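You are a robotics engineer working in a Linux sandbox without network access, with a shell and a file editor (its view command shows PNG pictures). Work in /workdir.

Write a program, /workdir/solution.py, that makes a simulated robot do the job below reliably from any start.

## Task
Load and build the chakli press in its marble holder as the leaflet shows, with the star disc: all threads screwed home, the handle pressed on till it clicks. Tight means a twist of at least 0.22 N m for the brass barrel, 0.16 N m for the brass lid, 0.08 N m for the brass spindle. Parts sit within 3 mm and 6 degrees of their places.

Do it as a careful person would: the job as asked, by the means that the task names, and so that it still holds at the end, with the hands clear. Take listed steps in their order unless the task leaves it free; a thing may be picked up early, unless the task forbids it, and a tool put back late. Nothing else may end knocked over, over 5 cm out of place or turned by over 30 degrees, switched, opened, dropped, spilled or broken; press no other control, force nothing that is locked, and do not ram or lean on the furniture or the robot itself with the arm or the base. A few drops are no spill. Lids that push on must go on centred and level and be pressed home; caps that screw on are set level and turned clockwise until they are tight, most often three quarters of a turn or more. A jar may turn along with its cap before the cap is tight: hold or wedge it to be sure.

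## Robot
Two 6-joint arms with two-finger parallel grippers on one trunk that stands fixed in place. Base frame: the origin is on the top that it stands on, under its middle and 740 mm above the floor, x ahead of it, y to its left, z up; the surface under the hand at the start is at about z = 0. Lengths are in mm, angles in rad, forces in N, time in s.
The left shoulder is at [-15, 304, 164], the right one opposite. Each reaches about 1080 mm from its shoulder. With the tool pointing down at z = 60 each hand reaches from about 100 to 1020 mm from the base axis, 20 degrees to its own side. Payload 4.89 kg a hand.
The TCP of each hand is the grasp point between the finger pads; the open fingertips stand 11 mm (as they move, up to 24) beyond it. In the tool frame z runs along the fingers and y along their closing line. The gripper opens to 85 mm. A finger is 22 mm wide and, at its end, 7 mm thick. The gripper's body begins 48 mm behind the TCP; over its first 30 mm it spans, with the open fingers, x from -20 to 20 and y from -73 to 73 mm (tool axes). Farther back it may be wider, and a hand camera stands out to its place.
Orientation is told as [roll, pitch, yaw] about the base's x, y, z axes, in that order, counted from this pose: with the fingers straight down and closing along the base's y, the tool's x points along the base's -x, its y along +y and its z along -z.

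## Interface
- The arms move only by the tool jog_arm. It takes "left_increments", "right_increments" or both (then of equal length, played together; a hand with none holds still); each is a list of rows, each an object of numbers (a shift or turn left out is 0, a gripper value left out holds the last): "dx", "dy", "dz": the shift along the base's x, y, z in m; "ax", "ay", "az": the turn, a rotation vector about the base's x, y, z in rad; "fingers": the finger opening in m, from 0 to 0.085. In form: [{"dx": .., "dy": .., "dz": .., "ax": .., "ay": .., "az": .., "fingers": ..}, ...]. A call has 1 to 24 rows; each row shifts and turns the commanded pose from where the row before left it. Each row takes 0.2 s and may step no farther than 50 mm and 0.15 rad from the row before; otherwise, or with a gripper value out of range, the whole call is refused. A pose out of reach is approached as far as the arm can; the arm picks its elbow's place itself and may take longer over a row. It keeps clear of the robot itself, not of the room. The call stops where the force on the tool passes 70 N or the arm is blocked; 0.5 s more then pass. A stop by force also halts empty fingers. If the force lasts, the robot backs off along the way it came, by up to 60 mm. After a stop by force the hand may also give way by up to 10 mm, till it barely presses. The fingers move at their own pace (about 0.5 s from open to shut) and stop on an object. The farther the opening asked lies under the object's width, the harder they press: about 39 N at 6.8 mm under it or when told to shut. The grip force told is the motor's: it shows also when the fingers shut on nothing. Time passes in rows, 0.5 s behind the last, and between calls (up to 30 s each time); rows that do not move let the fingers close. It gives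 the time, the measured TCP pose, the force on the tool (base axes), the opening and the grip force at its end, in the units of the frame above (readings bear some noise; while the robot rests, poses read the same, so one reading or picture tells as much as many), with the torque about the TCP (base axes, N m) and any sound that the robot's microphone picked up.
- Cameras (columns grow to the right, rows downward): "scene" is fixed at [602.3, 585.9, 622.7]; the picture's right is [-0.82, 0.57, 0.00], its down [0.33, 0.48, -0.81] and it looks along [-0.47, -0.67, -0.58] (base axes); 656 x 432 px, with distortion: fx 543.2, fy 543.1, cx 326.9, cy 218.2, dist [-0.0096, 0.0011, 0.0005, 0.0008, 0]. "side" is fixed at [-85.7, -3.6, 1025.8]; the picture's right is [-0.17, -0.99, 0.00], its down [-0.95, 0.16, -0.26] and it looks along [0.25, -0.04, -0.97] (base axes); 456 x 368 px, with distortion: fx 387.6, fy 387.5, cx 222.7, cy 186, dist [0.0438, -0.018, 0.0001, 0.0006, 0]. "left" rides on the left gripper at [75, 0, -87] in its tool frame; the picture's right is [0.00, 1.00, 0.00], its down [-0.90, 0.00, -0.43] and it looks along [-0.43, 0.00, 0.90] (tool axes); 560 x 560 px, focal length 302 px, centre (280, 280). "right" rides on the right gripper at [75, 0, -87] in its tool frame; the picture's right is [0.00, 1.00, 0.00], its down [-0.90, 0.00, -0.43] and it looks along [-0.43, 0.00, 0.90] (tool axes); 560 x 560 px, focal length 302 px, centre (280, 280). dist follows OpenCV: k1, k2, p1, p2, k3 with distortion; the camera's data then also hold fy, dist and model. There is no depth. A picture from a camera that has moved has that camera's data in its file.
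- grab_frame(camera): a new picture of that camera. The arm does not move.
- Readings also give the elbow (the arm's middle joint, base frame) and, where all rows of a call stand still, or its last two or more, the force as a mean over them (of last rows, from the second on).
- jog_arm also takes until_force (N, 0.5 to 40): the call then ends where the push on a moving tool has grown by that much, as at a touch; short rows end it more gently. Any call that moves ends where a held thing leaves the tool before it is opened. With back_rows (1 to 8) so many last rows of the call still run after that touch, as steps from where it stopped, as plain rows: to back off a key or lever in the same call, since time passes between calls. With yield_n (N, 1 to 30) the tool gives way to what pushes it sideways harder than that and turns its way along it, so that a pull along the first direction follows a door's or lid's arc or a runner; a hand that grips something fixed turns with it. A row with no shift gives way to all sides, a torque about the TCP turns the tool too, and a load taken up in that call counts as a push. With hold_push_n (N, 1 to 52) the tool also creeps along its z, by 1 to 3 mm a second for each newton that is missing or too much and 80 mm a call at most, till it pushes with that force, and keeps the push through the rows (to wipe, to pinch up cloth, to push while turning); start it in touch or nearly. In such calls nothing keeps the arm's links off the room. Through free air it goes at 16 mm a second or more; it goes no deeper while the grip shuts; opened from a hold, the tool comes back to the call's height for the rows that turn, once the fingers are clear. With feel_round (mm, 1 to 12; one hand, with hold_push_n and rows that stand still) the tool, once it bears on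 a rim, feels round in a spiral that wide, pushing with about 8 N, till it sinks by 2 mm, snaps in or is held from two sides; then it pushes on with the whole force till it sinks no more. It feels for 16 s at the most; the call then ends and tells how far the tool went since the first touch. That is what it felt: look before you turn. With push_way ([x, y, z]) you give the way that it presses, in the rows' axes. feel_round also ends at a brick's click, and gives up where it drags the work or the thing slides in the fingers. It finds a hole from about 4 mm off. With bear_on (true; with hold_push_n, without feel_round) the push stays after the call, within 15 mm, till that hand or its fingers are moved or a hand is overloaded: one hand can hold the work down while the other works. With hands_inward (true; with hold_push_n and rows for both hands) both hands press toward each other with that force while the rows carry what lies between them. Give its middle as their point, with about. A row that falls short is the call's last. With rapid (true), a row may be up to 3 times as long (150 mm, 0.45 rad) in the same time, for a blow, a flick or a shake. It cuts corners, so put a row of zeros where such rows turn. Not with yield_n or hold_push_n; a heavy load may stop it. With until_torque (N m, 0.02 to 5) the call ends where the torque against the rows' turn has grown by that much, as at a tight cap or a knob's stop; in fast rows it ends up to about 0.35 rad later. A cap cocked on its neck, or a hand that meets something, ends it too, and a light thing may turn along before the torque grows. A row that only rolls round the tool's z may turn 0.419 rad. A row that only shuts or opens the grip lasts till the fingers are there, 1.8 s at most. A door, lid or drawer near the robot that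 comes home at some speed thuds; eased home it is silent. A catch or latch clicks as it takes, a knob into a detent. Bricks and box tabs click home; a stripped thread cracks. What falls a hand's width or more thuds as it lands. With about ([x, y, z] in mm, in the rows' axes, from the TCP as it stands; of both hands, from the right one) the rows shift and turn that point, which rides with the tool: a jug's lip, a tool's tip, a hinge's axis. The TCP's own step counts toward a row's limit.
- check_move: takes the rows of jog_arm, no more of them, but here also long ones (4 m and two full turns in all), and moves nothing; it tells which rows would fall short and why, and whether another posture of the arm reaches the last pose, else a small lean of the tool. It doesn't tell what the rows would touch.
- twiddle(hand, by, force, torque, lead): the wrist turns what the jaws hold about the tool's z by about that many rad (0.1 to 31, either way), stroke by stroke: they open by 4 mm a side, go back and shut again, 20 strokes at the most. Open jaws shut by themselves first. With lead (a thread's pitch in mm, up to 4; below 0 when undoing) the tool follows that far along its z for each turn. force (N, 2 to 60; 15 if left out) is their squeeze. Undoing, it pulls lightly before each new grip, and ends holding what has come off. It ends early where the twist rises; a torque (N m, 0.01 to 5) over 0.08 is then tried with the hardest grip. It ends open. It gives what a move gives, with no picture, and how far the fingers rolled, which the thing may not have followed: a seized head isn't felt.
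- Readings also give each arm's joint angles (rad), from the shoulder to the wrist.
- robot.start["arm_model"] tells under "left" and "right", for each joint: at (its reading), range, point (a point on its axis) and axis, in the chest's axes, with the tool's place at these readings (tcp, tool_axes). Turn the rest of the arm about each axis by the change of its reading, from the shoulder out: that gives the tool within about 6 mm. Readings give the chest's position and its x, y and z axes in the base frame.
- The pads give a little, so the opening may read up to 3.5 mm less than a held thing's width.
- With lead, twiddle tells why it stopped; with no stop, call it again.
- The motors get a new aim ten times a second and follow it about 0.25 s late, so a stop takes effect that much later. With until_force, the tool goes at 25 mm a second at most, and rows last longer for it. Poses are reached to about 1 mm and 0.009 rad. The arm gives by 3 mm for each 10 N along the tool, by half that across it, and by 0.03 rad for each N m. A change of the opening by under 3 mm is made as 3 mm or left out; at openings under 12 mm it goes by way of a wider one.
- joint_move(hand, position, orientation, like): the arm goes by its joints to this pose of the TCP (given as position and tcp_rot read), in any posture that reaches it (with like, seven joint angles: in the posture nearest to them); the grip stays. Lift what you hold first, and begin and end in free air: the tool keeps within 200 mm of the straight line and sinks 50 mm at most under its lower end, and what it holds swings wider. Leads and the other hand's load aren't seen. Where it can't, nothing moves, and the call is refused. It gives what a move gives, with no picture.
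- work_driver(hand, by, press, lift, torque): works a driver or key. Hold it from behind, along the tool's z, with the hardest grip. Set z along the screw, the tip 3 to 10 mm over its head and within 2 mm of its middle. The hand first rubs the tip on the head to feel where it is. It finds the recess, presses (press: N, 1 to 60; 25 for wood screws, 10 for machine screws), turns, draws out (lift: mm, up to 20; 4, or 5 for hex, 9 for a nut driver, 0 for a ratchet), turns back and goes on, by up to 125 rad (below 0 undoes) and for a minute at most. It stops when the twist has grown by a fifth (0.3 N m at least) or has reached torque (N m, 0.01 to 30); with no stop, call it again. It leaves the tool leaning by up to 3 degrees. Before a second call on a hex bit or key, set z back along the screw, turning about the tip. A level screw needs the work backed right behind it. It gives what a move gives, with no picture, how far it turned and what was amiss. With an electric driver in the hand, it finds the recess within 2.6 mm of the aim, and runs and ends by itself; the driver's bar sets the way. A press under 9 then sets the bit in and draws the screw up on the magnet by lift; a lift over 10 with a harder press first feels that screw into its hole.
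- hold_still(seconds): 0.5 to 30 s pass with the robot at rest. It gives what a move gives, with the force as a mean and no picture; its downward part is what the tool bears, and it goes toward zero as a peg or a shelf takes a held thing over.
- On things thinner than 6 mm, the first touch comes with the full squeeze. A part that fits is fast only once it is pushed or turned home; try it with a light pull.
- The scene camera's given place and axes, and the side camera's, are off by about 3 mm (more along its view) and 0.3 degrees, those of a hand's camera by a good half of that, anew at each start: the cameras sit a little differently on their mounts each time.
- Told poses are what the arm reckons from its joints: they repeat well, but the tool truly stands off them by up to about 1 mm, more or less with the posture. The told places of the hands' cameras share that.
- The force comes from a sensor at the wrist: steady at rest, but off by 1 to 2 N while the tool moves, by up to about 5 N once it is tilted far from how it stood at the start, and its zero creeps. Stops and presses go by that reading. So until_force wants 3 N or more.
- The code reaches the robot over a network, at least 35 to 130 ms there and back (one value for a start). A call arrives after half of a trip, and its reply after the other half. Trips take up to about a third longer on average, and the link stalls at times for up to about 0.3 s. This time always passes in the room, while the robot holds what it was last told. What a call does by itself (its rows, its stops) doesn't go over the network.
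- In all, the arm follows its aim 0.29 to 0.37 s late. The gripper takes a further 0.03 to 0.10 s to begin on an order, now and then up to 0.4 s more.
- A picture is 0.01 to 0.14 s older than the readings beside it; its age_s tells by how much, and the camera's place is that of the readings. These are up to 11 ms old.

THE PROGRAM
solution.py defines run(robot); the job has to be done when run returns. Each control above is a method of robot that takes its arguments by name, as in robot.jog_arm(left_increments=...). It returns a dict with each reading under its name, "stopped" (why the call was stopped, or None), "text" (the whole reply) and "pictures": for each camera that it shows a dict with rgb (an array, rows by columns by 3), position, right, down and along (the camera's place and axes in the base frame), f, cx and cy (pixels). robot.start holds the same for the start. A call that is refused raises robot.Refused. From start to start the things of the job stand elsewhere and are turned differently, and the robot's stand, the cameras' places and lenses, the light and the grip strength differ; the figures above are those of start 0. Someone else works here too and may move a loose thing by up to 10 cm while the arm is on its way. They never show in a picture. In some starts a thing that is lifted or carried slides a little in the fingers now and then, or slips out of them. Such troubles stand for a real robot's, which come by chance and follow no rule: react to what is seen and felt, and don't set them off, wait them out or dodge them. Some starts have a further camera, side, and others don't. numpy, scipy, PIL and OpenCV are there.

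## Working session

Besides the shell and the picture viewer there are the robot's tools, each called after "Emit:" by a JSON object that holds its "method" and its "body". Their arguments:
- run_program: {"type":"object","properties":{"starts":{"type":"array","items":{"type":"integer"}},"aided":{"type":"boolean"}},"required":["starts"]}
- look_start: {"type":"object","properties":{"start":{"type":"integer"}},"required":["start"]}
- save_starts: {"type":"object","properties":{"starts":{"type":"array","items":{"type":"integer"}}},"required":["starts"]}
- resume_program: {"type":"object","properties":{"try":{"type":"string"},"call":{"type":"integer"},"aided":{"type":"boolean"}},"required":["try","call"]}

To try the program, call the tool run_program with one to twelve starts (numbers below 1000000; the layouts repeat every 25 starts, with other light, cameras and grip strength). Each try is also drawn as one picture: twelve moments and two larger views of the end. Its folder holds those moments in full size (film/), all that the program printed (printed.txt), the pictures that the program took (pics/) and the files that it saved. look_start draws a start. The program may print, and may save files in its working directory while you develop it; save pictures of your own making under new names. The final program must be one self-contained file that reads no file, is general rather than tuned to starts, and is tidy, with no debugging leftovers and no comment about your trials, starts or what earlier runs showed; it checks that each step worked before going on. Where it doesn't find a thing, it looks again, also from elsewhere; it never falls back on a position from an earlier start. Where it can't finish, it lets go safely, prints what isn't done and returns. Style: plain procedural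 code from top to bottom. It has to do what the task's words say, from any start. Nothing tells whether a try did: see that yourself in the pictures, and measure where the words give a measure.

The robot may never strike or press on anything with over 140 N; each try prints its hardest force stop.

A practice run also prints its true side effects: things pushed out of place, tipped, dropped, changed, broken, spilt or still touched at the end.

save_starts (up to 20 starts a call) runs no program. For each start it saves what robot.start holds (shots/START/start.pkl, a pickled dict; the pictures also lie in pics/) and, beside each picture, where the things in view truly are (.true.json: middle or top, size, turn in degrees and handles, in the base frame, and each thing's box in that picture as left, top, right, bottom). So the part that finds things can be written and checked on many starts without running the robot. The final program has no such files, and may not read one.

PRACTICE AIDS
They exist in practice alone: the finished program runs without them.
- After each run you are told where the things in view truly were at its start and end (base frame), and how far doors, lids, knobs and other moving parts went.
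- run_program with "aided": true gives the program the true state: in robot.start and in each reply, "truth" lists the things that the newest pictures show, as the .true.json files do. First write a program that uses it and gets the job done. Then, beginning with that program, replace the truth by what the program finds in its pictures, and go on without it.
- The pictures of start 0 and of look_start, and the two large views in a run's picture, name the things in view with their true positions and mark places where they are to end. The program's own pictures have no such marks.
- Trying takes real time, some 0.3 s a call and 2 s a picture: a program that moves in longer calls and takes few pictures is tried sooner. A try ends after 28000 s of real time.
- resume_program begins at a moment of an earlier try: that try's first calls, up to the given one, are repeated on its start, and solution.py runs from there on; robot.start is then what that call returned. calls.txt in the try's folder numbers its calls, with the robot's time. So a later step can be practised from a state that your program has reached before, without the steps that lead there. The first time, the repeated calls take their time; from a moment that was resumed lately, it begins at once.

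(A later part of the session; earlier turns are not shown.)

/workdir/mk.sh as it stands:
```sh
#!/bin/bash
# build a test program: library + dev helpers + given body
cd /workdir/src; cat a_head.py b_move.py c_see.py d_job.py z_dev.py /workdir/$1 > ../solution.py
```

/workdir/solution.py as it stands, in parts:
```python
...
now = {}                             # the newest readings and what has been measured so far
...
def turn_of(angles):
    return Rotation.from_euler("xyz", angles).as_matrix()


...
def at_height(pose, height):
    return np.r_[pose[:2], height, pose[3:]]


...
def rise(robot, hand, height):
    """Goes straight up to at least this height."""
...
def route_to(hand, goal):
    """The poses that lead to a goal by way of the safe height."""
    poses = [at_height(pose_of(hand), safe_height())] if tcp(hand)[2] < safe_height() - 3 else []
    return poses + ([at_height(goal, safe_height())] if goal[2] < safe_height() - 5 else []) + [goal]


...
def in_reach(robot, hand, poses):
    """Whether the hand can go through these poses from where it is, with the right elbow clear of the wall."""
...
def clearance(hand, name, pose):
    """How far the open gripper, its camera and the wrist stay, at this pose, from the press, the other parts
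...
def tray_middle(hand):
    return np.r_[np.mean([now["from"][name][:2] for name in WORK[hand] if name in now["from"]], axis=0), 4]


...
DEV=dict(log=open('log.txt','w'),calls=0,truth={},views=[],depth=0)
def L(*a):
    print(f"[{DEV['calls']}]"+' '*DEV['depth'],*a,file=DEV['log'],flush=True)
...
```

```bash
cd /workdir && sed -n 244,275p src/d_job.py; echo ------; cat src/c_see.py; cat build.sh res.py drop2.py
```

```text
    place, turn = held_place(hand, hold)
    slack, frame = [0, 0.7, 3, 0, 0, 0.02], about_z(wrist_yaw(hand))
    fits = [fit([view], name, place - sag * UP, turn, slack, frame, reaches=(4, 3, 2)) for sag in tries]
    seen, _, share = max(fits, key=lambda found: found[2])
    return place[2] - seen[2] if share > 0.25 else None


def hold_of(robot, hand, name, place, turn):
    """How a part that has just been gripped at this place and turn sits in the hand."""
    if name == "dough" and turn[:, 2] @ hand_axes(hand)[:, 2] < 0:
        place, turn = end_for_end(name, place, turn)
    upright = turn[2, 2] > 0.999
    now["from"].setdefault(name, place if upright else np.r_[place[:2], 4])
    hold = dict(foot=(place - tcp(hand)) @ hand_axes(hand) * [1, 0, 1], turn=hand_axes(hand).T @ turn,
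                upright=upright, taken=pose_of(hand))
    if upright:
        hold["turn"] = about_z(0 if name == "ring" else yaw_of(turn) - wrist_yaw(hand))
        hold["bias"] = seen_sag(look(robot, hand), hand, name, hold, [0]) or 0
    return hold


def take(robot, hand, name):
    """Finds a part and grips it. Returns how it sits in the hand, or None."""
    part, failed = PARTS[name], []
    for _ in range(5):
        rise(robot, hand, safe_height())
        set_fingers(robot, hand, part["gape"])
        found = find_part(robot, hand, name)
        if found is None:
            return None
        place, turn = found
        start = np.vstack(body_of(name, place, turn))[:, 2].max() + tip_length(part["gape"]) + 10
------
# ---------------------------------------------------------------- seeing

def camera(picture, fix):
    """A picture's camera, shifted and turned on its mount by the six numbers of fix."""
    axes = Rotation.from_matrix(np.column_stack([picture["right"], picture["down"], picture["along"]])).as_matrix()
    return dict(eye=picture["position"] + axes @ fix[:3], axes=axes @ Rotation.from_rotvec(fix[3:]).as_matrix(),
                focal=picture["f"], middle=np.array([picture["cx"], picture["cy"]]) - 0.5)


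def look(robot, hand):
    """A picture of the hand camera, as three shades: warm (brass, dough, wood), pale (marble on green) and dark."""
    picture = robot.grab_frame(camera=hand)["pictures"][hand]
    red, green, blue = cv2.split(cv2.GaussianBlur(np.asarray(picture["rgb"], np.float32), (0, 0), 0.6))
    warm = (red - blue) / (red + blue + 30)
    return dict(camera(picture, now["fix"][hand]), picture=picture, tcp=tcp(hand), hand=hand_axes(hand),
                opening=opening(hand), warm=0.45 * np.tanh((warm - np.median(warm[:380])) / 0.3),
                pale=(red - green) / (red + green + 30), dark=-np.log(red + green + blue + 30))


def project(view, points):
    seen = (points - view["eye"]) @ view["axes"]
    return seen[..., :2] / np.maximum(seen[..., 2:], 1) * view["focal"] + view["middle"]


def shade_at(view, shade, pixels):
    return map_coordinates(view[shade], [pixels[..., 1], pixels[..., 0]], order=1, mode="nearest")


def in_sight(view, points):
    """Which points lie in the picture and not behind the gripper."""
    pixels = project(view, points)
    x, y, z = np.moveaxis((points - view["tcp"]) @ view["hand"] - LENS, -1, 0)
    ahead, aside, below = np.maximum([x, abs(y), -z], 1e-6)
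    enters = np.maximum((-LENS[0] - 12) / ahead, (view["opening"] / 2 + 0.5) / aside)
    leaves = np.minimum((-LENS[0] + 20) / ahead, (LENS[2] + tip_length(view["opening"]) + 1) / below)
    framed = (pixels > 4).all(-1) & (pixels < view["middle"] * [1.98, 1.74]).all(-1)
    return framed & (enters > np.minimum(leaves, 1))


def outline(view, shape, place, turn, cover=()):
    """Points of a shape that lie on its outline in a view, and the outward directions there in the picture."""
    bodies = [body @ turn.T + place for body in shape] + list(cover)
    sides, points, normals = [], [], []
    for body in bodies:
        pixels = project(view, body)
        order = cv2.convexHull(pixels.astype(np.float32), returnPoints=False)[:, 0]
        along = pixels[np.roll(order, -1)] - pixels[order]
        length = np.linalg.norm(along, axis=1) + 1e-9
        normal = along[:, ::-1] * [1, -1] / length[:, None]
        sides.append((normal, (normal * pixels[order]).sum(1)))
        passed = np.r_[0, np.cumsum(length)]
        marks = np.linspace(0, passed[-1], int(min(passed[-1] / 2, 400)) + 3)[1:-1]
        side = np.searchsorted(passed, marks) - 1
        share = ((marks - passed[side]) / length[side])[:, None]
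        points.append(body[order][side] * (1 - share) + body[np.roll(order, -1)][side] * share)
        normals.append(normal[side])
    owner = np.concatenate([np.full(len(some), k) for k, some in enumerate(points)])
    points, normals = np.vstack(points), np.vstack(normals)
    pixels = project(view, points)
    keep = (owner < len(shape)) & in_sight(view, points)
    for k, (normal, offset) in enumerate(sides):
        keep &= (owner == k) | ((pixels @ normal.T - offset).max(1) > 1.5)
    return points[keep], normals[keep]


def hole_outline(view, radius, height, place, turn):
    """The same for the hole in the ring's floor, as far as it shows through the ring's mouth."""
    rim = drum((radius, height), corners=90)
    eye = (view["eye"] - place) @ turn
    rim = rim[np.hypot(*(rim + (eye - rim) * 16.5 / (eye[2] - height))[:, :2].T) < radius + 3.5]
    points = rim @ turn.T + place
    normals = (project(view, points + np.cross(UP, rim) @ turn.T / 100) - project(view, points))[:, ::-1] * [1, -1]
    keep = in_sight(view, points)
    return points[keep], (normals / np.linalg.norm(normals, axis=1, keepdims=True))[keep]


def edges(view, name, place, turn, reach, cover=()):
    """A part's outline points, their directions, how many pixels out the picture's edge lies, and if there is one."""
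    points, normals = outline(view, PARTS[name]["shape"], place, turn, cover)
    if name == "ring":
        hole = hole_outline(view, *np.abs(PARTS[name]["crest"]), place, turn)
        points, normals = np.vstack([points, hole[0]]), np.vstack([normals, hole[1]])
    shade, least = PARTS[name].get("edge", ("warm", 0.035))
    steps = np.arange(-reach - 2, reach + 2.1, 0.5)
    profile = shade_at(view, shade, project(view, points)[:, None] + steps[:, None] * normals[:, None])
    fall = -2 * gaussian_filter1d(profile, 1.5, axis=1, order=1, mode="nearest")
    row = np.arange(len(points))
    best = 2 + np.argmax((fall * np.exp(-0.5 * (steps / reach) ** 2))[:, 2:-2], axis=1)
    best += np.argmax([fall[row, best - 1], fall[row, best], fall[row, best + 1]], axis=0) - 1
    before, peak, after = fall[row, best - 1], fall[row, best], fall[row, best + 1]
    out = steps[best] + 0.5 * np.clip(0.5 * (before - after) / np.minimum(before - 2 * peak + after, -1e-9), -1, 1)
    return points, normals, out, peak > least


def fit(views, name, place, turn, slack, frame=np.eye(3), cover=(), reaches=(7, 4, 2, 2)):
    """Shifts and turns a part along the axes of frame, as freely as the six numbers of slack allow, till its outline
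    meets the edges in the views, which may lie a little out or in all round.
    Returns its place, its turn and the share of the outline that is met."""
    stiffness = (np.r_[slack, 0.15] + 1e-9) ** -2
    moved, share = np.zeros(7), 0.0
    for reach in reaches:
        slopes, outs, total = [], [], 0
        for view in views:
            points, normals, out, found = edges(view, name, place, turn, reach, cover)
            if found.sum() < 12:
                return place, turn, 0.0
            points, normals = points[found], normals[found]
            ways = [np.broadcast_to(axis, points.shape) for axis in frame.T]
            ways += [np.cross(axis, points - place) for axis in frame.T]
            pixels = project(view, points)
            slope = [((project(view, points + way / 1000) - pixels) * normals).sum(1) * 1000 for way in ways]
            slopes.append(np.column_stack(slope + [np.ones(len(points))]))
            outs.append(out[found] - moved[6])
            total += max(len(found), 40)
        slope, out, step = np.vstack(slopes), np.concatenate(outs), np.zeros(7)
        for _ in range(6):
            weight = 1 / (1 + ((out - slope @ step) * 3 / reach) ** 2)
            weighed = slope.T * weight
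            step = np.linalg.solve(weighed @ slope + np.diag(stiffness), weighed @ out - moved * stiffness)
        moved += step
        place, turn = place + frame @ step[:3], Rotation.from_rotvec(frame @ step[3:6]).as_matrix() @ turn
        misses = out - slope @ step + moved[6] - np.clip(moved[6], -0.7, 0.7)
        share = (1 / (1 + (misses / 1.3) ** 4)).sum() / total
    return place, turn, share


def likely_places(view, name, turns, inner, outer, height):
    """Where in the work area the view shows the part's colour at the inner marks and not at the outer ones,
    with the marks turned in any of the given ways and laid at this height. Returns (x and y, turn), best first."""
    shade, least = ("pale", 0.035) if name == "holder" else ("warm", 0.12)
    x, y = np.meshgrid(np.arange(-140, 440, 2.0), np.arange(-460, 460, 2.0), indexing="ij")
    plane = np.dstack([x, y, np.full(x.shape, height)])
    flat = np.where(in_sight(view, plane), shade_at(view, shade, project(view, plane)), np.nan).astype(np.float32)
    votes = np.zeros((len(turns),) + x.shape, np.float32)
    for vote, turn in zip(votes, turns):
        for pair in zip(inner, outer):
            inside, outside = (np.roll(flat, np.rint(-(turn @ mark)[:2] / 2).astype(int), (0, 1)) for mark in pair)
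            vote += inside - outside > least
        vote[:] = cv2.GaussianBlur(vote, (0, 0), 1.0)
    places = []
    while len(places) < 6 and votes.max() > 10:
        way, *cell = np.unravel_index(np.argmax(votes), votes.shape)
        spot = np.array([x[tuple(cell)], y[tuple(cell)]])
        places.append((spot, turns[way]))
        votes[:, np.hypot(x - spot[0], y - spot[1]) < 14] = 0
    return places


def standing_guesses(view, name):
    """Places and turns from which to fit a part that stands."""
    part = PARTS[name]
    radius, height = part["crest"]
    inner, outer = (drum((r, 0), corners=40) for r in (radius - 4, radius + 4.5))
    spots = likely_places(view, name, [np.eye(3)], inner, outer, part["foot"] + height)
    yaws = np.arange(0, part.get("period", 0.1), 0.4)
    return [(np.r_[spot, part["foot"]], about_z(yaw)) for spot, _ in spots for yaw in yaws]


def lying_guesses(view, name):
    """The same for a long part that lies on its side."""
    corners, half = np.vstack(PARTS[name]["shape"]), PARTS[name]["height"] / 2
    along = np.linspace(3 - half, half - 3, 16)
    radii = np.interp(along + half, corners[:, 2], np.hypot(corners[:, 0], corners[:, 1]))
    ends = [(y * radii[end], way) for way, end in ((-1, 0), (1, -1)) for y in (-0.5, -0.2, 0.2, 0.5)]
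    inner, outer = ([(0, way * (r + out), z) for r, z in zip(radii, along) for way in (1, -1)]
                    + [(0, y, way * (half + out)) for y, way in ends] for out in (-3, 5))
    turns = [turn_of([0, np.pi / 2, yaw]) for yaw in np.arange(30) * np.pi / 15]
    height = radii.max() + 3
    spots = likely_places(view, name, turns, inner, outer, height)
    return [(np.r_[spot, height] - half * turn[:, 2], turn) for spot, turn in spots]


def has_star(view, place, turn):
    """Whether the disc at this place has a wide hole in its middle and none farther out."""
    def metal(radii):
        return shade_at(view, "warm", project(view, drum(*[(r, 2) for r in radii], corners=72) @ turn.T + place))
    brass, outer = np.median(metal([18, 19])), metal(range(11, 18))
    return (metal([1, 2, 3]) < 0.7 * brass).mean() > 0.75 and np.percentile(outer, 1.5) > 0.75 * brass


def shows_socket(view, place, turn):
    """Whether the handle at this place shows a dark hole in its hub, as it does when it lies on its back."""
    middle, rim = (shade_at(view, "dark", project(view, drum((r, 18)) @ turn.T + place)) for r in (2.5, 8))
    return np.median(middle) - np.median(rim) > 0.45


def end_for_end(name, place, turn):
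    return place + PARTS[name]["height"] * turn[:, 2], turn * [1, -1, -1]


def band_strength(view, name, place, turn):
    """How clearly a lying part shows its bands where they belong."""
    part, eye = PARTS[name], (view["eye"] - place) @ turn
    facing, radius = np.arctan2(eye[1], eye[0]), part["crest"][0]
    around, along = np.meshgrid(facing + np.linspace(-1, 1, 40), np.arange(0, part["height"], 0.25), indexing="ij")
    skin = np.dstack([radius * np.cos(around), radius * np.sin(around), along]) @ turn.T + place
    lines = abs(gaussian_filter1d(shade_at(view, "dark", project(view, skin)), 2, axis=1, order=1)).mean(0)
    return sum(lines[abs(along[0] - band) < 2].max() for band in part["bands"])


def body_of(name, place, turn):
    return [body @ turn.T + place for body in PARTS[name]["shape"]]


def lowest_of(name, place, turn):
    return min(place[2], np.vstack(body_of(name, place, turn))[:, 2].min())


def sightings(view, name, cover=(), fallen=False):
    """Where a part may be in a view, as (place, turn, share of the outline met), best first."""
    part = PARTS[name]
    slack = [20, 20, 8, 0, 0, 1 if "period" in part else 0]
    found = [fit([view], name, *guess, slack, cover=cover) for guess in standing_guesses(view, name)]
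    if fallen and "lying" in part:
        slack = [20, 20, 8, 0.05, 0.05, 0.3]
        found += [fit([view], name, *guess, slack, cover=cover) for guess in lying_guesses(view, name)]
    found = [(place, turn, share) for place, turn, share in found if share > (0.4 if fallen else 0.55)
             and -20 < lowest_of(name, place, turn) < 45
             and ("disc" not in name or has_star(view, place, turn) == (name == "disc"))]
    return sorted(found, key=lambda sighting: -sighting[2])


def socket_yaw(view, middle):
    """The direction of a corner of the holder's socket, which is darker than the marble round it."""
    fits = [fit([view], "socket", middle, about_z(yaw), [0.3, 0.3, 0, 0, 0, 0.3], reaches=(5, 3, 2, 2))
            for yaw in np.arange(8) * np.pi / 24]
    return yaw_of(max(fits, key=lambda found: found[2])[1])


#!/bin/bash
cd /workdir/src
if [ "$1" = final ]; then cat a_head.py b_move.py c_see.py d_job.py > ../solution.py; else cat a_head.py b_move.py c_see.py d_job.py z_dev.py > ../solution.py; fi
python3 -m pyflakes ../solution.py 2>/dev/null; python3 -c "import ast;ast.parse(open('../solution.py').read())"
"""res.py RUN_START CALL [extra.py]: builds a solution that goes on from that call with the state of that try"""
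import sys,pickle,subprocess,base64
V=pickle.load(open(f'/workdir/runs/{sys.argv[1]}/views.pkl','rb')); call=int(sys.argv[2])
v=[v for v in V if v['call']<=call][-1]; nxt=[v for v in V if v['call']>call][0]
state=dict(v['now']); state['carry']=None
for k in ('to do','top'): state[k]=nxt['now'][k]
state['from']={k:(p[0] if isinstance(p,tuple) else p) for k,p in state['from'].items()}
body=f'''
import base64
STATE=pickle.loads(base64.b64decode({base64.b64encode(pickle.dumps(state))!r}))
STOP_AFTER=None
def _run(robot):
    now.update(STATE); now['read']=robot.start; to_do=now['to do']
    hand="right" if to_do[0] in WORK["right"] else "left"
    while to_do:
        h="right" if to_do[0] in WORK["right"] else "left"
        if h!=hand: hand=h; hand_over(robot,h); calibrate(robot,h)
        amiss=do_step(robot,h,to_do[0]); print(to_do[0],amiss)
        if amiss or to_do.pop(0)==STOP_AFTER: break
    rise(robot,hand,max(now["top"],90)+105)
'''+(open(sys.argv[3]).read() if len(sys.argv)>3 else '')
open('/workdir/tb.py','w').write(body); subprocess.run(['/workdir/mk.sh','tb.py'])

# ---- dev only: injected drops in the lift
import random
RND=random.Random(); PLAN={}; ARMED=[None]
def plan(robot):
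    RND.seed(int(np.asarray(robot.start['pictures']['scene']['rgb']).sum())+SEED)
    for n in RND.sample(POOL,COUNT)+ALWAYS: PLAN[n]=(RND.choice([1,2,3]),RND.uniform(*SPEED.get(n,(6,22))),RND.uniform(0,6.28))
    L('NOTE plan',{k:np.round(v,1).tolist() for k,v in PLAN.items()})
_carry_in=carry_in
def carry_in(robot,h,n,hold):
    ARMED[0]=n if n in PLAN else None
    return _carry_in(robot,h,n,hold)
_jog=jog
def jog(robot,h,rows,**o):
    n=ARMED[0]
    if n and len(rows)>2 and rows[0].get('dz',0)>0:
        k,v,a=PLAN.pop(n); ARMED[0]=None
        rows=[dict(r) for r in rows]+[{},{},{},{}]; rows[k+1]['fingers']=(PARTS[n]['width']+8)/1000; rows[k+4]['fingers']=PARTS[n]['squeeze']/1000
        for r in rows[k:k+3]: r['dx']=v*np.cos(a)/1000*0.5; r['dy']=v*np.sin(a)/1000*0.5
        r=_jog(robot,h,rows,**o); _jog(robot,h,[{}]*4); look(robot,h); L('NOTE dropped',n,tr(n)); return r
    return _jog(robot,h,rows,**o)
_run0=_run
def _run(robot):
    plan(robot); _run0(robot)
```

```bash
cd /workdir && ls runs | tail -20; grep -n "check:" runs/062_start125/log.txt | head -80; cat src/z_dev.py
```

```text
054_start109
055_start109
056_start109
057_start110
058_start111
059_start111
060_start121
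060_start122
060_start123
060_start124
060_start125
060_start126
060_start127
060_start128
060_start129
060_start130
060_start131
060_start132
061_start125
062_start125
3:[5]   check: left hand would fall short: row 5, 6 (row 5: the arm would meet the other arm; short by 3.0 mm and 0.0 rad; no clear posture reaches the last pose from here; it
8:[25]   check: left hand would fall short: row 3, 4, 5, 6, 7 (row 3: joint 3 at its end (1 is at the shoulder); short by 18.0 mm and 0.227 rad; another posture of the arm reac
9:[26]   check: left hand would fall short: row 3, 4, 5, 6, 7, 8, 9 (row 3: joint 3 at its end (1 is at the shoulder); short by 23.0 mm and 0.419 rad; no clear posture reaches 
10:[27]   check: left hand would fall short: row 3, 4, 5, 6, 7, 8, 9 (row 3: joint 3 at its end (1 is at the shoulder); short by 20.0 mm and 0.524 rad; no clear posture reaches 
11:[28]   check: left hand would fall short: row 3, 4, 5, 6, 7, 8, 9 (row 3: the arm would meet the robot's body; short by 11.0 mm and 0.593 rad; another posture of the arm reac
12:[29]   check: left hand would fall short: row 3, 4, 5, 6, 7, 8, 9 (row 3: joint 6 at its end (1 is at the shoulder); short by 5.0 mm and 0.349 rad; no clear posture reaches t
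18:[47]   check: left hand would fall short: row 5, 6 (row 5: the arm would meet the other arm; short by 3.0 mm and 0.0 rad; no clear posture reaches the last pose from here; it
23:[67]   check: left hand would fall short: row 3, 4, 5, 6, 7 (row 3: joint 3 at its end (1 is at the shoulder); short by 18.0 mm and 0.227 rad; another posture of the arm reac
24:[68]   check: left hand would fall short: row 3, 4, 5, 6, 7, 8, 9 (row 3: joint 3 at its end (1 is at the shoulder); short by 24.0 mm and 0.419 rad; no clear posture reaches 
25:[69]   check: left hand would fall short: row 3, 4, 5, 6, 7, 8, 9 (row 3: joint 3 at its end (1 is at the shoulder); short by 20.0 mm and 0.524 rad; no clear posture reaches 
26:[70]   check: left hand would fall short: row 3, 4, 5, 6, 7, 8, 9 (row 3: the arm would meet the robot's body; short by 11.0 mm and 0.593 rad; another posture of the arm reac
27:[71]   check: left hand would fall short: row 3, 4, 5, 6, 7, 8, 9 (row 3: joint 6 at its end (1 is at the shoulder); short by 5.0 mm and 0.367 rad; no clear posture reaches t
33:[89]   check: left hand would fall short: row 5, 6 (row 5: the arm would meet the other arm; short by 4.0 mm and 0.0 rad; no clear posture reaches the last pose from here; it
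37:[108]   check: left hand would fall short: row 3, 5, 6 (row 3: the arm would meet the other arm; short by 11.0 mm and 0.0 rad; no clear posture reaches the last pose from here
42:[129]   check: left hand would fall short: row 3, 4, 5, 6 (row 3: joint 3 at its end (1 is at the shoulder); short by 11.0 mm and 0.262 rad; another posture of the arm reaches
43:[130]   check: left hand would fall short: row 3, 4, 5, 6, 7, 8, 9 (row 3: joint 3 at its end (1 is at the shoulder); short by 13.0 mm and 0.471 rad; no clear posture reaches 
44:[131]   check: left hand would fall short: row 3, 4, 5, 6, 7, 8, 9 (row 3: joint 3 at its end (1 is at the shoulder); short by 10.0 mm and 0.593 rad; no clear posture reaches 
49:[148]   check: left hand would fall short: row 1, 2, 3, 4, 5, 6 (row 1: the arm would meet the robot's body; short by 10.0 mm and 0.733 rad; another posture of the arm reaches
50:[149]   check: left hand would fall short: row 1, 2, 3, 4, 5, 6 (row 1: the arm would meet the robot's body; short by 8.0 mm and 0.785 rad; another posture of the arm reaches 
51:[150]   check: left hand would fall short: row 1, 2, 3, 4, 5, 6 (row 1: the arm would meet the robot's body; short by 10.0 mm and 0.82 rad; another posture of the arm reaches 
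52:[151]   check: left hand would fall short: row 1, 2, 3, 4, 5, 6 (row 1: the arm would meet the robot's body; short by 14.0 mm and 0.838 rad; another posture of the arm reaches
53:[152]   check: left hand would fall short: row 1, 2, 3, 4, 5, 6 (row 1: the arm would meet the robot's body; short by 24.0 mm and 0.855 rad; another posture of the arm reaches


# ================= development logging =================
import copy, pickle, functools, sys, traceback
np.set_printoptions(precision=2, suppress=True, linewidth=220)
TN=dict(holder='marble holder',ring='brass ring',disc='star disc',barrel='brass barrel',dough='chilled dough log',piston='brass piston',lid='brass lid',spindle='brass spindle',handle='wooden handle')
DEV=dict(log=open('log.txt','w'),calls=0,truth={},views=[],depth=0)
def L(*a):
    print(f"[{DEV['calls']}]"+' '*DEV['depth'],*a,file=DEV['log'],flush=True)
def st(h):
    r=now['read']; return f"p{r[h+'_position']} r{r[h+'_tcp_rot']} F{r[h+'_ft_force']} T{r[h+'_wrist_torque']} w{r[h+'_width']} g{r[h+'_grip_force']}"
def tr(n):
    t=DEV['truth'].get(TN[n]); return None if t is None else (t['centre'],t['yaw'],t['tilt'],t['foot_top_z'])
class Spy:
    def __init__(s,r): s.r=r; s.start=r.start; s.Refused=r.Refused; s.see(r.start)
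    def see(s,r):
        for t in r.get('truth') or []:
            o=DEV['truth'].get(t['name'])
            if o and (np.linalg.norm(np.array(o['centre'])-t['centre'])>2.5 or abs(o.get('tilt',0)-t.get('tilt',0))>2) and TN.get(DEV.get('held'))!=t['name']:
                L('!!MOVED',t['name'],o['centre'],o.get('yaw'),'->',t['centre'],t.get('yaw'),t.get('tilt'),t.get('foot_top_z'))
            DEV['truth'][t['name']]=t
    def __getattr__(s,n):
        f=getattr(s.r,n)
        def g(**k):
            DEV['calls']+=1; r=f(**k); s.see(r)
            if n=='check_move' and 'every row' not in r['text']: L('check:',r['text'][:160].replace('\n',' '))
            if 'leant on' in r['text']: L('PRESS',[l for l in r['text'].split('\n') if 'leant on' in l])
            if 'hardest press' in r['text']:
                t=r['text']; t=t[t.index('hardest press'):].split('\n')[0][:90]
                if t!=DEV.get('press'): DEV['press']=t; L('PRESS',t)
            if n=='jog_arm':
                h='left' if 'left_increments' in k else 'right'
                if r['stopped'] or r.get('heard') or 'hold_push_n' in k:
                    now['read']=r; L('jog',len(k[h+'_increments']),{a:round(float(b),4) for a,b in k[h+'_increments'][0].items() if abs(b)>1e-5},st(h),str(r['stopped']).split('hand):')[-1][:70],r.get('heard') or '')
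            return r
        return g
def trace(name,post):
    f=globals()[name]
    def g(*a,**k):
        DEV['depth']+=1
        try: r=f(*a,**k)
        finally: DEV['depth']-=1
        s=post(r,*a,**k)
        if s: L(name,s)
        return r
    globals()[name]=g
def _look(r,robot,h):
    DEV['views'].append(dict(call=DEV['calls'],hand=h,tag=sys._getframe(2).f_code.co_name,part=DEV.get('part'),pic={**r['picture'],'rgb':cv2.imencode('.jpg',np.asarray(r['picture']['rgb']),[1,97,cv2.IMWRITE_JPEG_SAMPLING_FACTOR,cv2.IMWRITE_JPEG_SAMPLING_FACTOR_444])[1]},pos=now['read'][h+'_position'],rot=now['read'][h+'_tcp_rot'],width=opening(h),fix=now['fix'][h],truth=dict(DEV['truth']),now=copy.deepcopy({k:v for k,v in now.items() if k!='read'})))
def relhold(h,n):
    t=DEV['truth'].get(TN[n])
    return None if t is None else ((np.array(t['centre'])-tcp(h))@hand_axes(h)-[0,0,PARTS[n]['height']/2],t['tilt'])
def _take(r,robot,h,n):
    DEV['held']=n
    return f"{n} {r and (r['foot'],round(float(yaw_of(r['turn'])),3))} {st(h)} TRUE {relhold(h,n)}"
trace('look',_look)
def ps(p,t): return f"{p.round(1).tolist()} yaw {np.degrees(yaw_of(t)):.1f}"+(f" axis {t[:,2]} tilt {np.degrees(np.arccos(t[2,2])):.0f}" if t[2,2]<0.9999 else '')
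trace('sightings',lambda r,v,n,*a,**k:(n=='holder' or n==DEV.get('part')) and f"{n} {[(round(float(s),2),p.round(1).tolist(),int(t[2,2]<0.9)) for p,t,s in r[:3]]} TRUE {tr(n)}")
trace('calibrate',lambda r,robot,h:f"{r} {now['fix'][h][:3]} {np.degrees(now['fix'][h][3:])} {now['holder']} TRUE {tr('holder')}")
trace('take',_take)
trace('hold_of',lambda r,robot,h,n,*a:r.update(foot0=r['foot'].copy()) or DEV.update(held=n))
trace('free_disc',lambda r,robot,h:f"NOTE {r} {tr('disc')}")
trace('seen_sag',lambda r,v,h,n,hold,t:r is None and f"NOTE {n} {r} TRUE {relhold(h,n)}")
def _slide(r,v,h,n,hold):
    t=relhold(h,n)
    note='NOTE slide' if t and (abs(t[0][2]-hold['foot0'][2])>2.2 or t[1]>2 or abs(hold['foot'][2]-hold['foot0'][2])>0.1) else ''
    return f"{r} {note} {n} foot0 {hold['foot0']} foot {hold['foot']} TRUE {t} {st(h)}"
trace('follow_slide',_slide)
def _found(r,robot,h,n):
    e=r and np.linalg.norm(middle_of(n,*r)-tr(n)[0])
    return f"{n} {'NOTE off' if not r or e>3.5 else ''} {r and ps(middle_of(n,*r),r[1])} TRUE {tr(n)}"
trace('find_part',_found)
trace('aim',lambda r,h,n,v:f"{r} holder {now['holder']} socket {np.degrees(now['socket']):.1f}")
trace('sink',lambda r,robot,h,z,**k:f"{r} to {z:.1f} {st(h)}")
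trace('set_in',lambda r,robot,h,n,hold,ax,*a:f"{r} foot {held_place(h,hold)[0]} axis {ax} {now['axis']}")
trace('start_thread',lambda r,robot,h,hold,w:f"{r} weight {w} {st(h)}")
trace('regrip',lambda r,robot,h,*a:f"free {r} {st(h)}")
trace('best_pose',lambda r,robot,h,n,poses,*a:len(poses)>0 and (r is None or r is not poses[0]) and f"{'NOTE' if r is None else ''} {r} clear {[round(clearance(h,n,p)) for p in poses]}")
trace('put_back',lambda r,robot,h,n,hold:f"NOTE {n} {tr(n)}")
trace('move',lambda r,robot,h,goal,*a,**k:None if r else f"FAILED {goal} {st(h)}")
_do_step=do_step
def do_step(robot,h,n):
    DEV['part']=n; DEV['held']=None; L('=====',n,'t',now['read']['clock'])
    return _do_step(robot,h,n)
_print=print
def print(*a,**k):
    if 'file' in k: return _print(*a,**k)
    L('PRINT',*a)
    if not ('fingertips came' in a[0] or 'tightened' in a[0]): _print(*a)
_run=run
def run(robot):
    try: _run(Spy(robot))
    except Exception: traceback.print_exc(); L(traceback.format_exc())
    finally:
        L('END t',now['read']['clock']); pickle.dump(DEV['views'],open('views.pkl','wb'))
```

```bash
cd /workdir && sed -n 276,312p src/d_job.py; ls runs/062_start125 runs/062_start125/film; cut -c1-260 runs/062_start125/log.txt | sed -n 1,70p
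```

```text
        grip = best_pose(robot, hand, name, grips(hand, name, place, turn), start, failed)
        if grip is None or not hover(robot, hand, name, grip, start):
            continue
        again, _, share = fit([look(robot, hand)], name, place, turn, [3, 3, 0, 0, 0, 0.03], cover=neighbours(place))
        if share > 0.35 and np.linalg.norm(again - place) < 5 and close_in(robot, hand, name, grip):
            return hold_of(robot, hand, name, place, turn)
        failed.append(grip)
    return None


def follow_slide(view, hand, name, hold):
    """Brings the hold up to date if the part has slid in the fingers. False if the view doesn't show it in them."""
    sag = seen_sag(view, hand, name, hold, range(-6, 16, 3)) if holds(hand, name) else None
    if sag is not None and not -3 < sag - hold["bias"] < 2:
        hold["foot"] = hold["foot"] - (sag - hold["bias"]) * UP
    return sag is not None


def holding_pose(hold, place, yaw):
    """The pose that has the held part at a place, as nearly upright as the gripper's own width allows."""
    x, y, z = hold["turn"][:, 2]
    angles = [np.clip(np.arctan2(y, z), -0.97, 0.97), -np.arcsin(x), yaw]
    return np.r_[place - turn_of(angles) @ hold["foot"], angles]


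def bring_foot(robot, hand, hold, place, yaw):
    """Brings the held part upright to a place in free air."""
    if not move(robot, hand, holding_pose(hold, place, yaw), pace=30):
        return False
    trim(robot, hand, place - held_place(hand, hold)[0])
    return True


def let_down(robot, hand, name, lowest, enough):
    """Lowers the TCP to the lowest height at which the fingers are free to open. Where the part catches before it
    is down far enough, the hand first lets the edge guide it in, and then feels round for the way."""
    def press(**how):
runs/062_start125:
calls.txt
film
film.png
log.txt
pics
printed.txt
solution.py
views.pkl

runs/062_start125/film:
00_0s.png
01_43s.png
02_66s.png
03_102s.png
04_151s.png
05_201s.png
06_286s.png
07_356s.png
08_490s.png
09_679s.png
10_753s.png
11_878s.png
[0] ===== handle t 640.1
[4]   sightings handle [(0.93, [99.8, -230.3, 3.4], 0), (0.93, [99.8, -230.3, 3.4], 0), (0.93, [99.8, -230.3, 3.4], 0)] TRUE ([102.0, -230.0, 15.0], -100.0, 90, [2.0, 28.0])
[5]   check: left hand would fall short: row 5, 6 (row 5: the arm would meet the other arm; short by 3.0 mm and 0.0 rad; no clear posture reaches the last pose from here; it
[13]   sightings handle [(0.88, [100.3, -230.4, 5.0], 0), (0.88, [100.3, -230.4, 5.0], 0)] TRUE ([102.0, -230.0, 15.0], -100.0, 90, [2.0, 28.0])
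[13]  find_part handle  [100.3, -230.6, 14.8] yaw 80.6 axis [-0.99  0.16 -0.  ] tilt 90 TRUE ([102.0, -230.0, 15.0], -100.0, 90, [2.0, 28.0])
[19]  sink False to 41.8 p[100.8, -230.3, 41.9] r[-0.003, 0.002, -1.733] F[0.4, 0.8, 0.3] T[-0.1, 0.04, 0.0] w38.0 g0.1
[20] take handle (array([  0.57,   0.  , -27.24]), 3.139) p[100.8, -230.1, 42.0] r[0.005, -0.002, -1.733] F[0.3, 1.2, 0.4] T[-0.14, 0.0, 0.0] w18.0 g27.1 TRUE (array([ -1.17,  -0.12, -36.  ]), 91)
[25]   check: left hand would fall short: row 3, 4, 5, 6, 7 (row 3: joint 3 at its end (1 is at the shoulder); short by 18.0 mm and 0.227 rad; another posture of the arm reac
[26]   check: left hand would fall short: row 3, 4, 5, 6, 7, 8, 9 (row 3: joint 3 at its end (1 is at the shoulder); short by 23.0 mm and 0.419 rad; no clear posture reaches 
[27]   check: left hand would fall short: row 3, 4, 5, 6, 7, 8, 9 (row 3: joint 3 at its end (1 is at the shoulder); short by 20.0 mm and 0.524 rad; no clear posture reaches 
[28]   check: left hand would fall short: row 3, 4, 5, 6, 7, 8, 9 (row 3: the arm would meet the robot's body; short by 11.0 mm and 0.593 rad; another posture of the arm reac
[29]   check: left hand would fall short: row 3, 4, 5, 6, 7, 8, 9 (row 3: joint 6 at its end (1 is at the shoulder); short by 5.0 mm and 0.349 rad; no clear posture reaches t
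[29]  best_pose NOTE None clear [-56, -45, -39, 19, -52, 64, -79, 101, -55, -50, 30, 121]
[36]   jog 16 {'dz': -0.001} p[100.9, -230.8, 42.0] r[0.004, -0.002, -1.733] F[0.3, 0.3, 0.7] T[-0.05, 0.03, 0.01] w18.0 g26.3  the force on the tool changed by as much as was asked; the commanded  
[36]  sink True to 37.0 p[100.9, -230.8, 42.0] r[0.004, -0.002, -1.733] F[0.3, 0.3, 0.7] T[-0.05, 0.03, 0.01] w18.0 g26.3
[42] put_back NOTE handle ([101.0, -230.0, 15.0], -99.0, 90, [2.0, 28.0])
[46]   sightings handle [(0.94, [99.0, -230.7, 3.0], 0), (0.94, [99.0, -230.7, 3.0], 0), (0.94, [99.0, -230.7, 3.0], 0)] TRUE ([101.0, -230.0, 15.0], -99.0, 90, [2.0, 28.0])
[47]   check: left hand would fall short: row 5, 6 (row 5: the arm would meet the other arm; short by 3.0 mm and 0.0 rad; no clear posture reaches the last pose from here; it
[55]   sightings handle [(0.88, [99.9, -230.8, 4.9], 0), (0.88, [99.9, -230.8, 4.9], 0), (0.82, [100.1, -230.5, 1.7], 0)] TRUE ([101.0, -230.0, 15.0], -99.0, 90, [2.0, 28.0])
[55]  find_part handle  [99.9, -231.0, 14.7] yaw 80.9 axis [-0.99  0.16 -0.  ] tilt 90 TRUE ([101.0, -230.0, 15.0], -99.0, 90, [2.0, 28.0])
[61]  sink False to 41.7 p[99.6, -230.8, 41.9] r[0.002, 0.0, -1.732] F[-0.1, 0.7, 0.3] T[-0.07, -0.02, 0.03] w38.4 g0.0
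[62] take handle (array([  0.17,   0.  , -27.41]), -3.139) p[99.6, -230.8, 42.1] r[0.002, 0.0, -1.732] F[-0.2, 0.5, 0.3] T[-0.06, -0.03, 0.02] w18.0 g26.4 TRUE (array([ -0.85,   0.21, -36.1 ]), 90)
[67]   check: left hand would fall short: row 3, 4, 5, 6, 7 (row 3: joint 3 at its end (1 is at the shoulder); short by 18.0 mm and 0.227 rad; another posture of the arm reac
[68]   check: left hand would fall short: row 3, 4, 5, 6, 7, 8, 9 (row 3: joint 3 at its end (1 is at the shoulder); short by 24.0 mm and 0.419 rad; no clear posture reaches 
[69]   check: left hand would fall short: row 3, 4, 5, 6, 7, 8, 9 (row 3: joint 3 at its end (1 is at the shoulder); short by 20.0 mm and 0.524 rad; no clear posture reaches 
[70]   check: left hand would fall short: row 3, 4, 5, 6, 7, 8, 9 (row 3: the arm would meet the robot's body; short by 11.0 mm and 0.593 rad; another posture of the arm reac
[71]   check: left hand would fall short: row 3, 4, 5, 6, 7, 8, 9 (row 3: joint 6 at its end (1 is at the shoulder); short by 5.0 mm and 0.367 rad; no clear posture reaches t
[71]  best_pose NOTE None clear [-56, -45, -39, 19, -52, 64, -79, 102, -55, -50, 30, 122]
[78]   jog 17 {'dz': -0.001} p[100.2, -231.0, 42.2] r[0.002, 0.0, -1.732] F[0.4, 0.1, 0.2] T[-0.03, 0.04, 0.01] w18.0 g26.2  the force on the tool changed by as much as was asked; the commanded  
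[78]  sink True to 37.1 p[100.2, -231.0, 42.2] r[0.002, 0.0, -1.732] F[0.4, 0.1, 0.2] T[-0.03, 0.04, 0.01] w18.0 g26.2
[84] put_back NOTE handle ([100.0, -230.0, 15.0], -99.0, 90, [2.0, 28.0])
[88]   sightings handle [(0.93, [98.3, -230.5, 3.3], 0), (0.93, [98.3, -230.5, 3.3], 0), (0.93, [98.3, -230.5, 3.3], 0)] TRUE ([100.0, -230.0, 15.0], -99.0, 90, [2.0, 28.0])
[89]   check: left hand would fall short: row 5, 6 (row 5: the arm would meet the other arm; short by 4.0 mm and 0.0 rad; no clear posture reaches the last pose from here; it
[97]   sightings handle [(0.88, [98.7, -230.6, 4.9], 0), (0.88, [98.7, -230.6, 4.9], 0), (0.51, [99.0, -230.5, -2.4], 0)] TRUE ([100.0, -230.0, 15.0], -99.0, 90, [2.0, 28.0])
[97]  find_part handle  [98.9, -230.7, 14.9] yaw 81.0 axis [-0.99  0.16 -0.  ] tilt 90 TRUE ([100.0, -230.0, 15.0], -99.0, 90, [2.0, 28.0])
[107]   sightings handle [(0.98, [139.2, -263.3, -2.1], 0), (0.98, [139.2, -263.3, -2.1], 0), (0.98, [139.2, -263.3, -2.1], 0)] TRUE ([141.0, -262.0, 15.0], -97.0, 90, [2.0, 28.0])
[108]   check: left hand would fall short: row 3, 5, 6 (row 3: the arm would meet the other arm; short by 11.0 mm and 0.0 rad; no clear posture reaches the last pose from here
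[116]   sightings handle [(0.88, [139.8, -262.1, 2.7], 0), (0.88, [139.8, -262.1, 2.7], 0), (0.82, [139.9, -261.9, 1.0], 0)] TRUE ([141.0, -262.0, 15.0], -97.0, 90, [2.0, 28.0])
[116]  find_part handle  [139.6, -262.7, 16.5] yaw 83.5 axis [-0.99  0.11 -0.  ] tilt 90 TRUE ([141.0, -262.0, 15.0], -97.0, 90, [2.0, 28.0])
[123]  sink False to 43.5 p[141.1, -262.8, 43.4] r[-0.004, 0.002, -1.691] F[0.2, 1.1, 0.3] T[-0.15, 0.04, 0.0] w38.4 g0.0
[124] take handle (array([  0.07,   0.  , -27.07]), -3.135) p[141.1, -262.8, 43.6] r[-0.004, 0.003, -1.691] F[0.6, 0.6, 0.4] T[-0.08, 0.08, 0.01] w18.0 g26.8 TRUE (array([ -0.7 ,  -0.08, -37.6 ]), 90)
[129]   check: left hand would fall short: row 3, 4, 5, 6 (row 3: joint 3 at its end (1 is at the shoulder); short by 11.0 mm and 0.262 rad; another posture of the arm reaches
[130]   check: left hand would fall short: row 3, 4, 5, 6, 7, 8, 9 (row 3: joint 3 at its end (1 is at the shoulder); short by 13.0 mm and 0.471 rad; no clear posture reaches 
[131]   check: left hand would fall short: row 3, 4, 5, 6, 7, 8, 9 (row 3: joint 3 at its end (1 is at the shoulder); short by 10.0 mm and 0.593 rad; no clear posture reaches 
[132]  best_pose  [ 160.15 -236.17   29.3    -0.97   -0.01    1.43] clear [-56, -45, -39, 20, -52, 64, -79, 102, -55, -49, 30, 122]
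[140]   jog 17 {'dz': -0.001} p[160.2, -236.2, 34.1] r[-0.979, -0.004, 1.431] F[-0.6, -0.3, -0.2] T[0.04, -0.12, 0.1] w18.0 g25.9  the force on the tool changed by as much as was asked; the commanded  
[140]  sink True to 24.3 p[160.2, -236.2, 34.1] r[-0.979, -0.004, 1.431] F[-0.6, -0.3, -0.2] T[0.04, -0.12, 0.1] w18.0 g25.9
[146] put_back NOTE handle ([178.0, -239.0, 13.0], 81.0, 0, [4.0, 22.0])
[148]   check: left hand would fall short: row 1, 2, 3, 4, 5, 6 (row 1: the arm would meet the robot's body; short by 10.0 mm and 0.733 rad; another posture of the arm reaches
[149]   check: left hand would fall short: row 1, 2, 3, 4, 5, 6 (row 1: the arm would meet the robot's body; short by 8.0 mm and 0.785 rad; another posture of the arm reaches 
[150]   check: left hand would fall short: row 1, 2, 3, 4, 5, 6 (row 1: the arm would meet the robot's body; short by 10.0 mm and 0.82 rad; another posture of the arm reaches 
[151]   check: left hand would fall short: row 1, 2, 3, 4, 5, 6 (row 1: the arm would meet the robot's body; short by 14.0 mm and 0.838 rad; another posture of the arm reaches
[152]   check: left hand would fall short: row 1, 2, 3, 4, 5, 6 (row 1: the arm would meet the robot's body; short by 24.0 mm and 0.855 rad; another posture of the arm reaches
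[153]   sightings handle [(0.98, [177.9, -238.6, -1.4], 0), (0.98, [177.9, -238.6, -1.4], 0), (0.98, [177.9, -238.6, -1.4], 0)] TRUE ([178.0, -239.0, 13.0], 81.0, 0, [4.0, 22.0])
[162]   sightings handle [(0.97, [176.9, -239.5, 2.9], 0), (0.97, [176.9, -239.5, 2.9], 0)] TRUE ([178.0, -239.0, 13.0], 81.0, 0, [4.0, 22.0])
[162]  find_part handle  [176.9, -239.6, 13.0] yaw 81.2 TRUE ([178.0, -239.0, 13.0], 81.0, 0, [4.0, 22.0])
[168]  sink False to 32.0 p[177.0, -239.0, 31.7] r[0.003, 0.0, -1.729] F[-0.1, 0.8, 0.2] T[-0.1, -0.01, 0.02] w38.4 g0.0
[170] take handle (array([  0.6,  -0. , -27.7]), -3.137) p[176.9, -239.0, 31.7] r[0.003, 0.0, -1.729] F[-0.2, 0.8, 0.4] T[-0.11, -0.01, 0.03] w22.0 g38.6 TRUE (array([ -0.02,   0.04, -27.7 ]), 0)
[174] sightings holder [(0.99, [180.0, 1.5, 0.1], 0)] TRUE ([181.0, 2.0, 11.0], -83.0, 0, [0.0, 22.0])
[174] follow_slide True  handle foot0 [  0.6  -0.  -27.7] foot [  0.6  -0.  -27.7] TRUE (array([ -0.2 ,  -0.56, -28.1 ]), 0) p[180.5, -73.2, 233.1] r[0.003, 0.0, -1.567] F[0.1, 0.0, -0.1] T[0.01, 0.02, 0.01] w22.0 g38.8
[174] aim [180.15   1.15] holder [180.01   1.53   0.  ] socket 37.0
[176] follow_slide True  handle foot0 [  0.6  -0.  -27.7] foot [  0.6  -0.  -27.7] TRUE (array([ -0.25,   0.19, -28.  ]), 1) p[179.9, 1.7, 234.0] r[-0.003, 0.002, -1.454] F[0.2, 0.2, -0.7] T[-0.02, 0.02, 0.02] w22.0 g38.8
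[180]   jog 18 {'dz': -0.001} p[180.1, 2.4, 212.0] r[0.003, -0.005, -1.454] F[1.1, 0.0, 0.2] T[-0.09, 0.04, 0.02] w22.0 g38.9  the force on the tool changed by as much as was asked; the commanded  
[180]  sink True to 200.2 p[180.1, 2.4, 212.0] r[0.003, -0.005, -1.454] F[1.1, 0.0, 0.2] T[-0.09, 0.04, 0.02] w22.0 g38.9
[181]  jog 8 {} p[180.6, 1.9, 203.0] r[0.007, -0.003, -1.454] F[0.4, 0.7, 9.6] T[-0.04, -0.08, 0.02] w22.0 g38.5 None 
[181] set_in True foot [180.87   1.24 175.3 ] axis [180.15   1.15] [180.15   1.15]
[187]  jog 18 {'dz': -0.001} p[180.6, 0.6, 217.2] r[-0.004, -0.001, -1.571] F[0.4, 0.0, 0.6] T[0.02, 0.07, 0.04] w0.0 g35.8  the force on the tool changed by as much as was asked; the commanded  
[187] sink True to 214.0 p[180.6, 0.6, 217.2] r[-0.004, -0.001, -1.571] F[0.4, 0.0, 0.6] T[0.02, 0.07, 0.04] w0.0 g35.8
[193] jog 1 {'dz': -0.0015} p[180.7, 0.4, 215.9] r[0.0, -0.003, -1.571] F[-0.4, 1.6, 19.6] T[0.18, -0.01, 0.01] w0.0 g35.3 None snap
[198]  jog 18 {'dz': -0.001} p[180.3, 1.2, 216.2] r[0.002, 0.004, -1.571] F[0.3, 0.5, 1.2] T[-0.05, 0.05, 0.02] w0.0 g35.3  the force on the tool changed by as much as was asked; the commanded  
```

View /workdir/start0/pics/000_side.png

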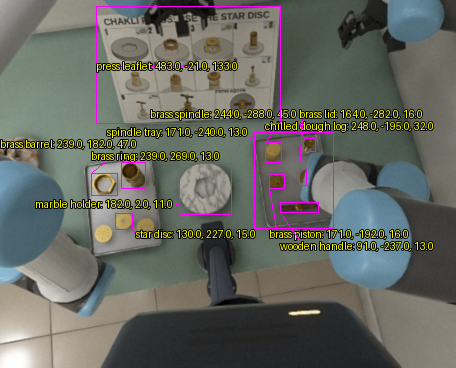

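```bash
cd /workdir && cat > ex1.py <<'EOF'
def put_back(robot,h,n,hold):
    now["carry"] = max(now["top"], 90) + 25 + np.linalg.norm(hold["foot"])
    rise(robot, h, now["carry"])
    L('tray',tray_middle(h),now['from'])
    for sign in (-1,1):
      for lean in (0.97,0.82):
        for sx,sy in ((0,0),(35,0),(-35,0),(0,25),(35,25),(-35,25)):
            out=[]
            for yaw in np.arange(-4.3,2.1,0.25):
                ang=[sign*lean,0,yaw]
                p=np.r_[tray_middle(h)+[sx,sy,10]-turn_of(ang)@hold['foot'],ang]
                c=clearance(h,n,p)
                if c>0:
                    q=DEV['log']; DEV['log']=open('/dev/null','w')
                    ok=in_reach(robot,h,route_to(h,at_height(p,p[2]+35))+[p]); DEV['log']=q
                    out.append(f"{yaw:.2f}:{c:.0f}{'OK' if ok else '-'}")
            L('GRID',sign,lean,sx,sy,' '.join(out))
    raise SystemError
EOF
python3 res.py 060_start125 421 ex1.py; tail -5 solution.py
```

```text
                    q=DEV['log']; DEV['log']=open('/dev/null','w')
                    ok=in_reach(robot,h,route_to(h,at_height(p,p[2]+35))+[p]); DEV['log']=q
                    out.append(f"{yaw:.2f}:{c:.0f}{'OK' if ok else '-'}")
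            L('GRID',sign,lean,sx,sy,' '.join(out))
    raise SystemError
```

Emit:
{"method": "resume_program", "body": {"try": "060_start125", "call": 421, "aided": true}}

```text
start 125: the program ran to its end; ended at 678 s after 301 calls; force stops 0; side effects: press handle is still touched; picture: runs/063_start125/film.png
truly, at the start (base frame, mm): marble holder middle [182.0, 2.0, 11.0], turned -83.0 degrees; brass ring middle [239.0, 269.0, 13.0], turned -90.0 degrees; star disc middle [130.0, 227.0, 15.0], turned -90.0 degrees; chilled dough log middle [248.0, -195.0, 32.0], turned -92.0 degrees; brass piston middle [171.0, -192.0, 16.0], turned -92.0 degrees; brass barrel middle [239.0, 182.0, 47.0], turned -90.0 degrees; brass lid middle [164.0, -282.0, 16.0], turned -92.0 degrees; brass spindle middle [244.0, -288.0, 45.0], turned -92.0 degrees; wooden handle middle [91.0, -237.0, 13.0], turned -92.0 degrees; press leaflet middle [483.0, -21.0, 133.0], turned -96.0 degrees; spindle tray middle [171.0, -240.0, 13.0], turned -92.0 degrees
truly, at the end (base frame, mm): marble holder middle [181.0, 2.0, 11.0], turned -83.0 degrees; brass ring middle [181.0, 2.0, 23.0], turned -85.0 degrees; brass barrel middle [181.0, 2.0, 61.0], turned -102.0 degrees; brass lid middle [181.0, 2.0, 106.0], turned -95.0 degrees; brass spindle middle [181.0, 2.0, 145.0], turned -93.0 degrees; wooden handle middle [100.0, -229.0, 211.0], turned -99.0 degrees; spindle tray middle [171.0, -240.0, 13.0], turned -92.0 degrees
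Traceback (most recent call last):
  File "solution.py", line 1197, in run
    try: _run(Spy(robot))
         ~~~~^^^^^^^^^^^^
  File "solution.py", line 1211, in _run
    amiss=do_step(robot,h,to_do[0]); print(to_do[0],amiss)
  File "solution.py", line 1189, in do_step
    return _do_step(robot,h,n)
  File "solution.py", line 1055, in do_step
    if deliver(robot, hand, name, hold):
       ~~~~~~~^^^^^^^^^^^^^^^^^^^^^^^^^
  File "solution.py", line 942, in deliver
    put_back(robot, hand, name, hold)
    ~~~~~~~~^^^^^^^^^^^^^^^^^^^^^^^^^
  File "solution.py", line 1231, in put_back
    raise SystemError
SystemError
```

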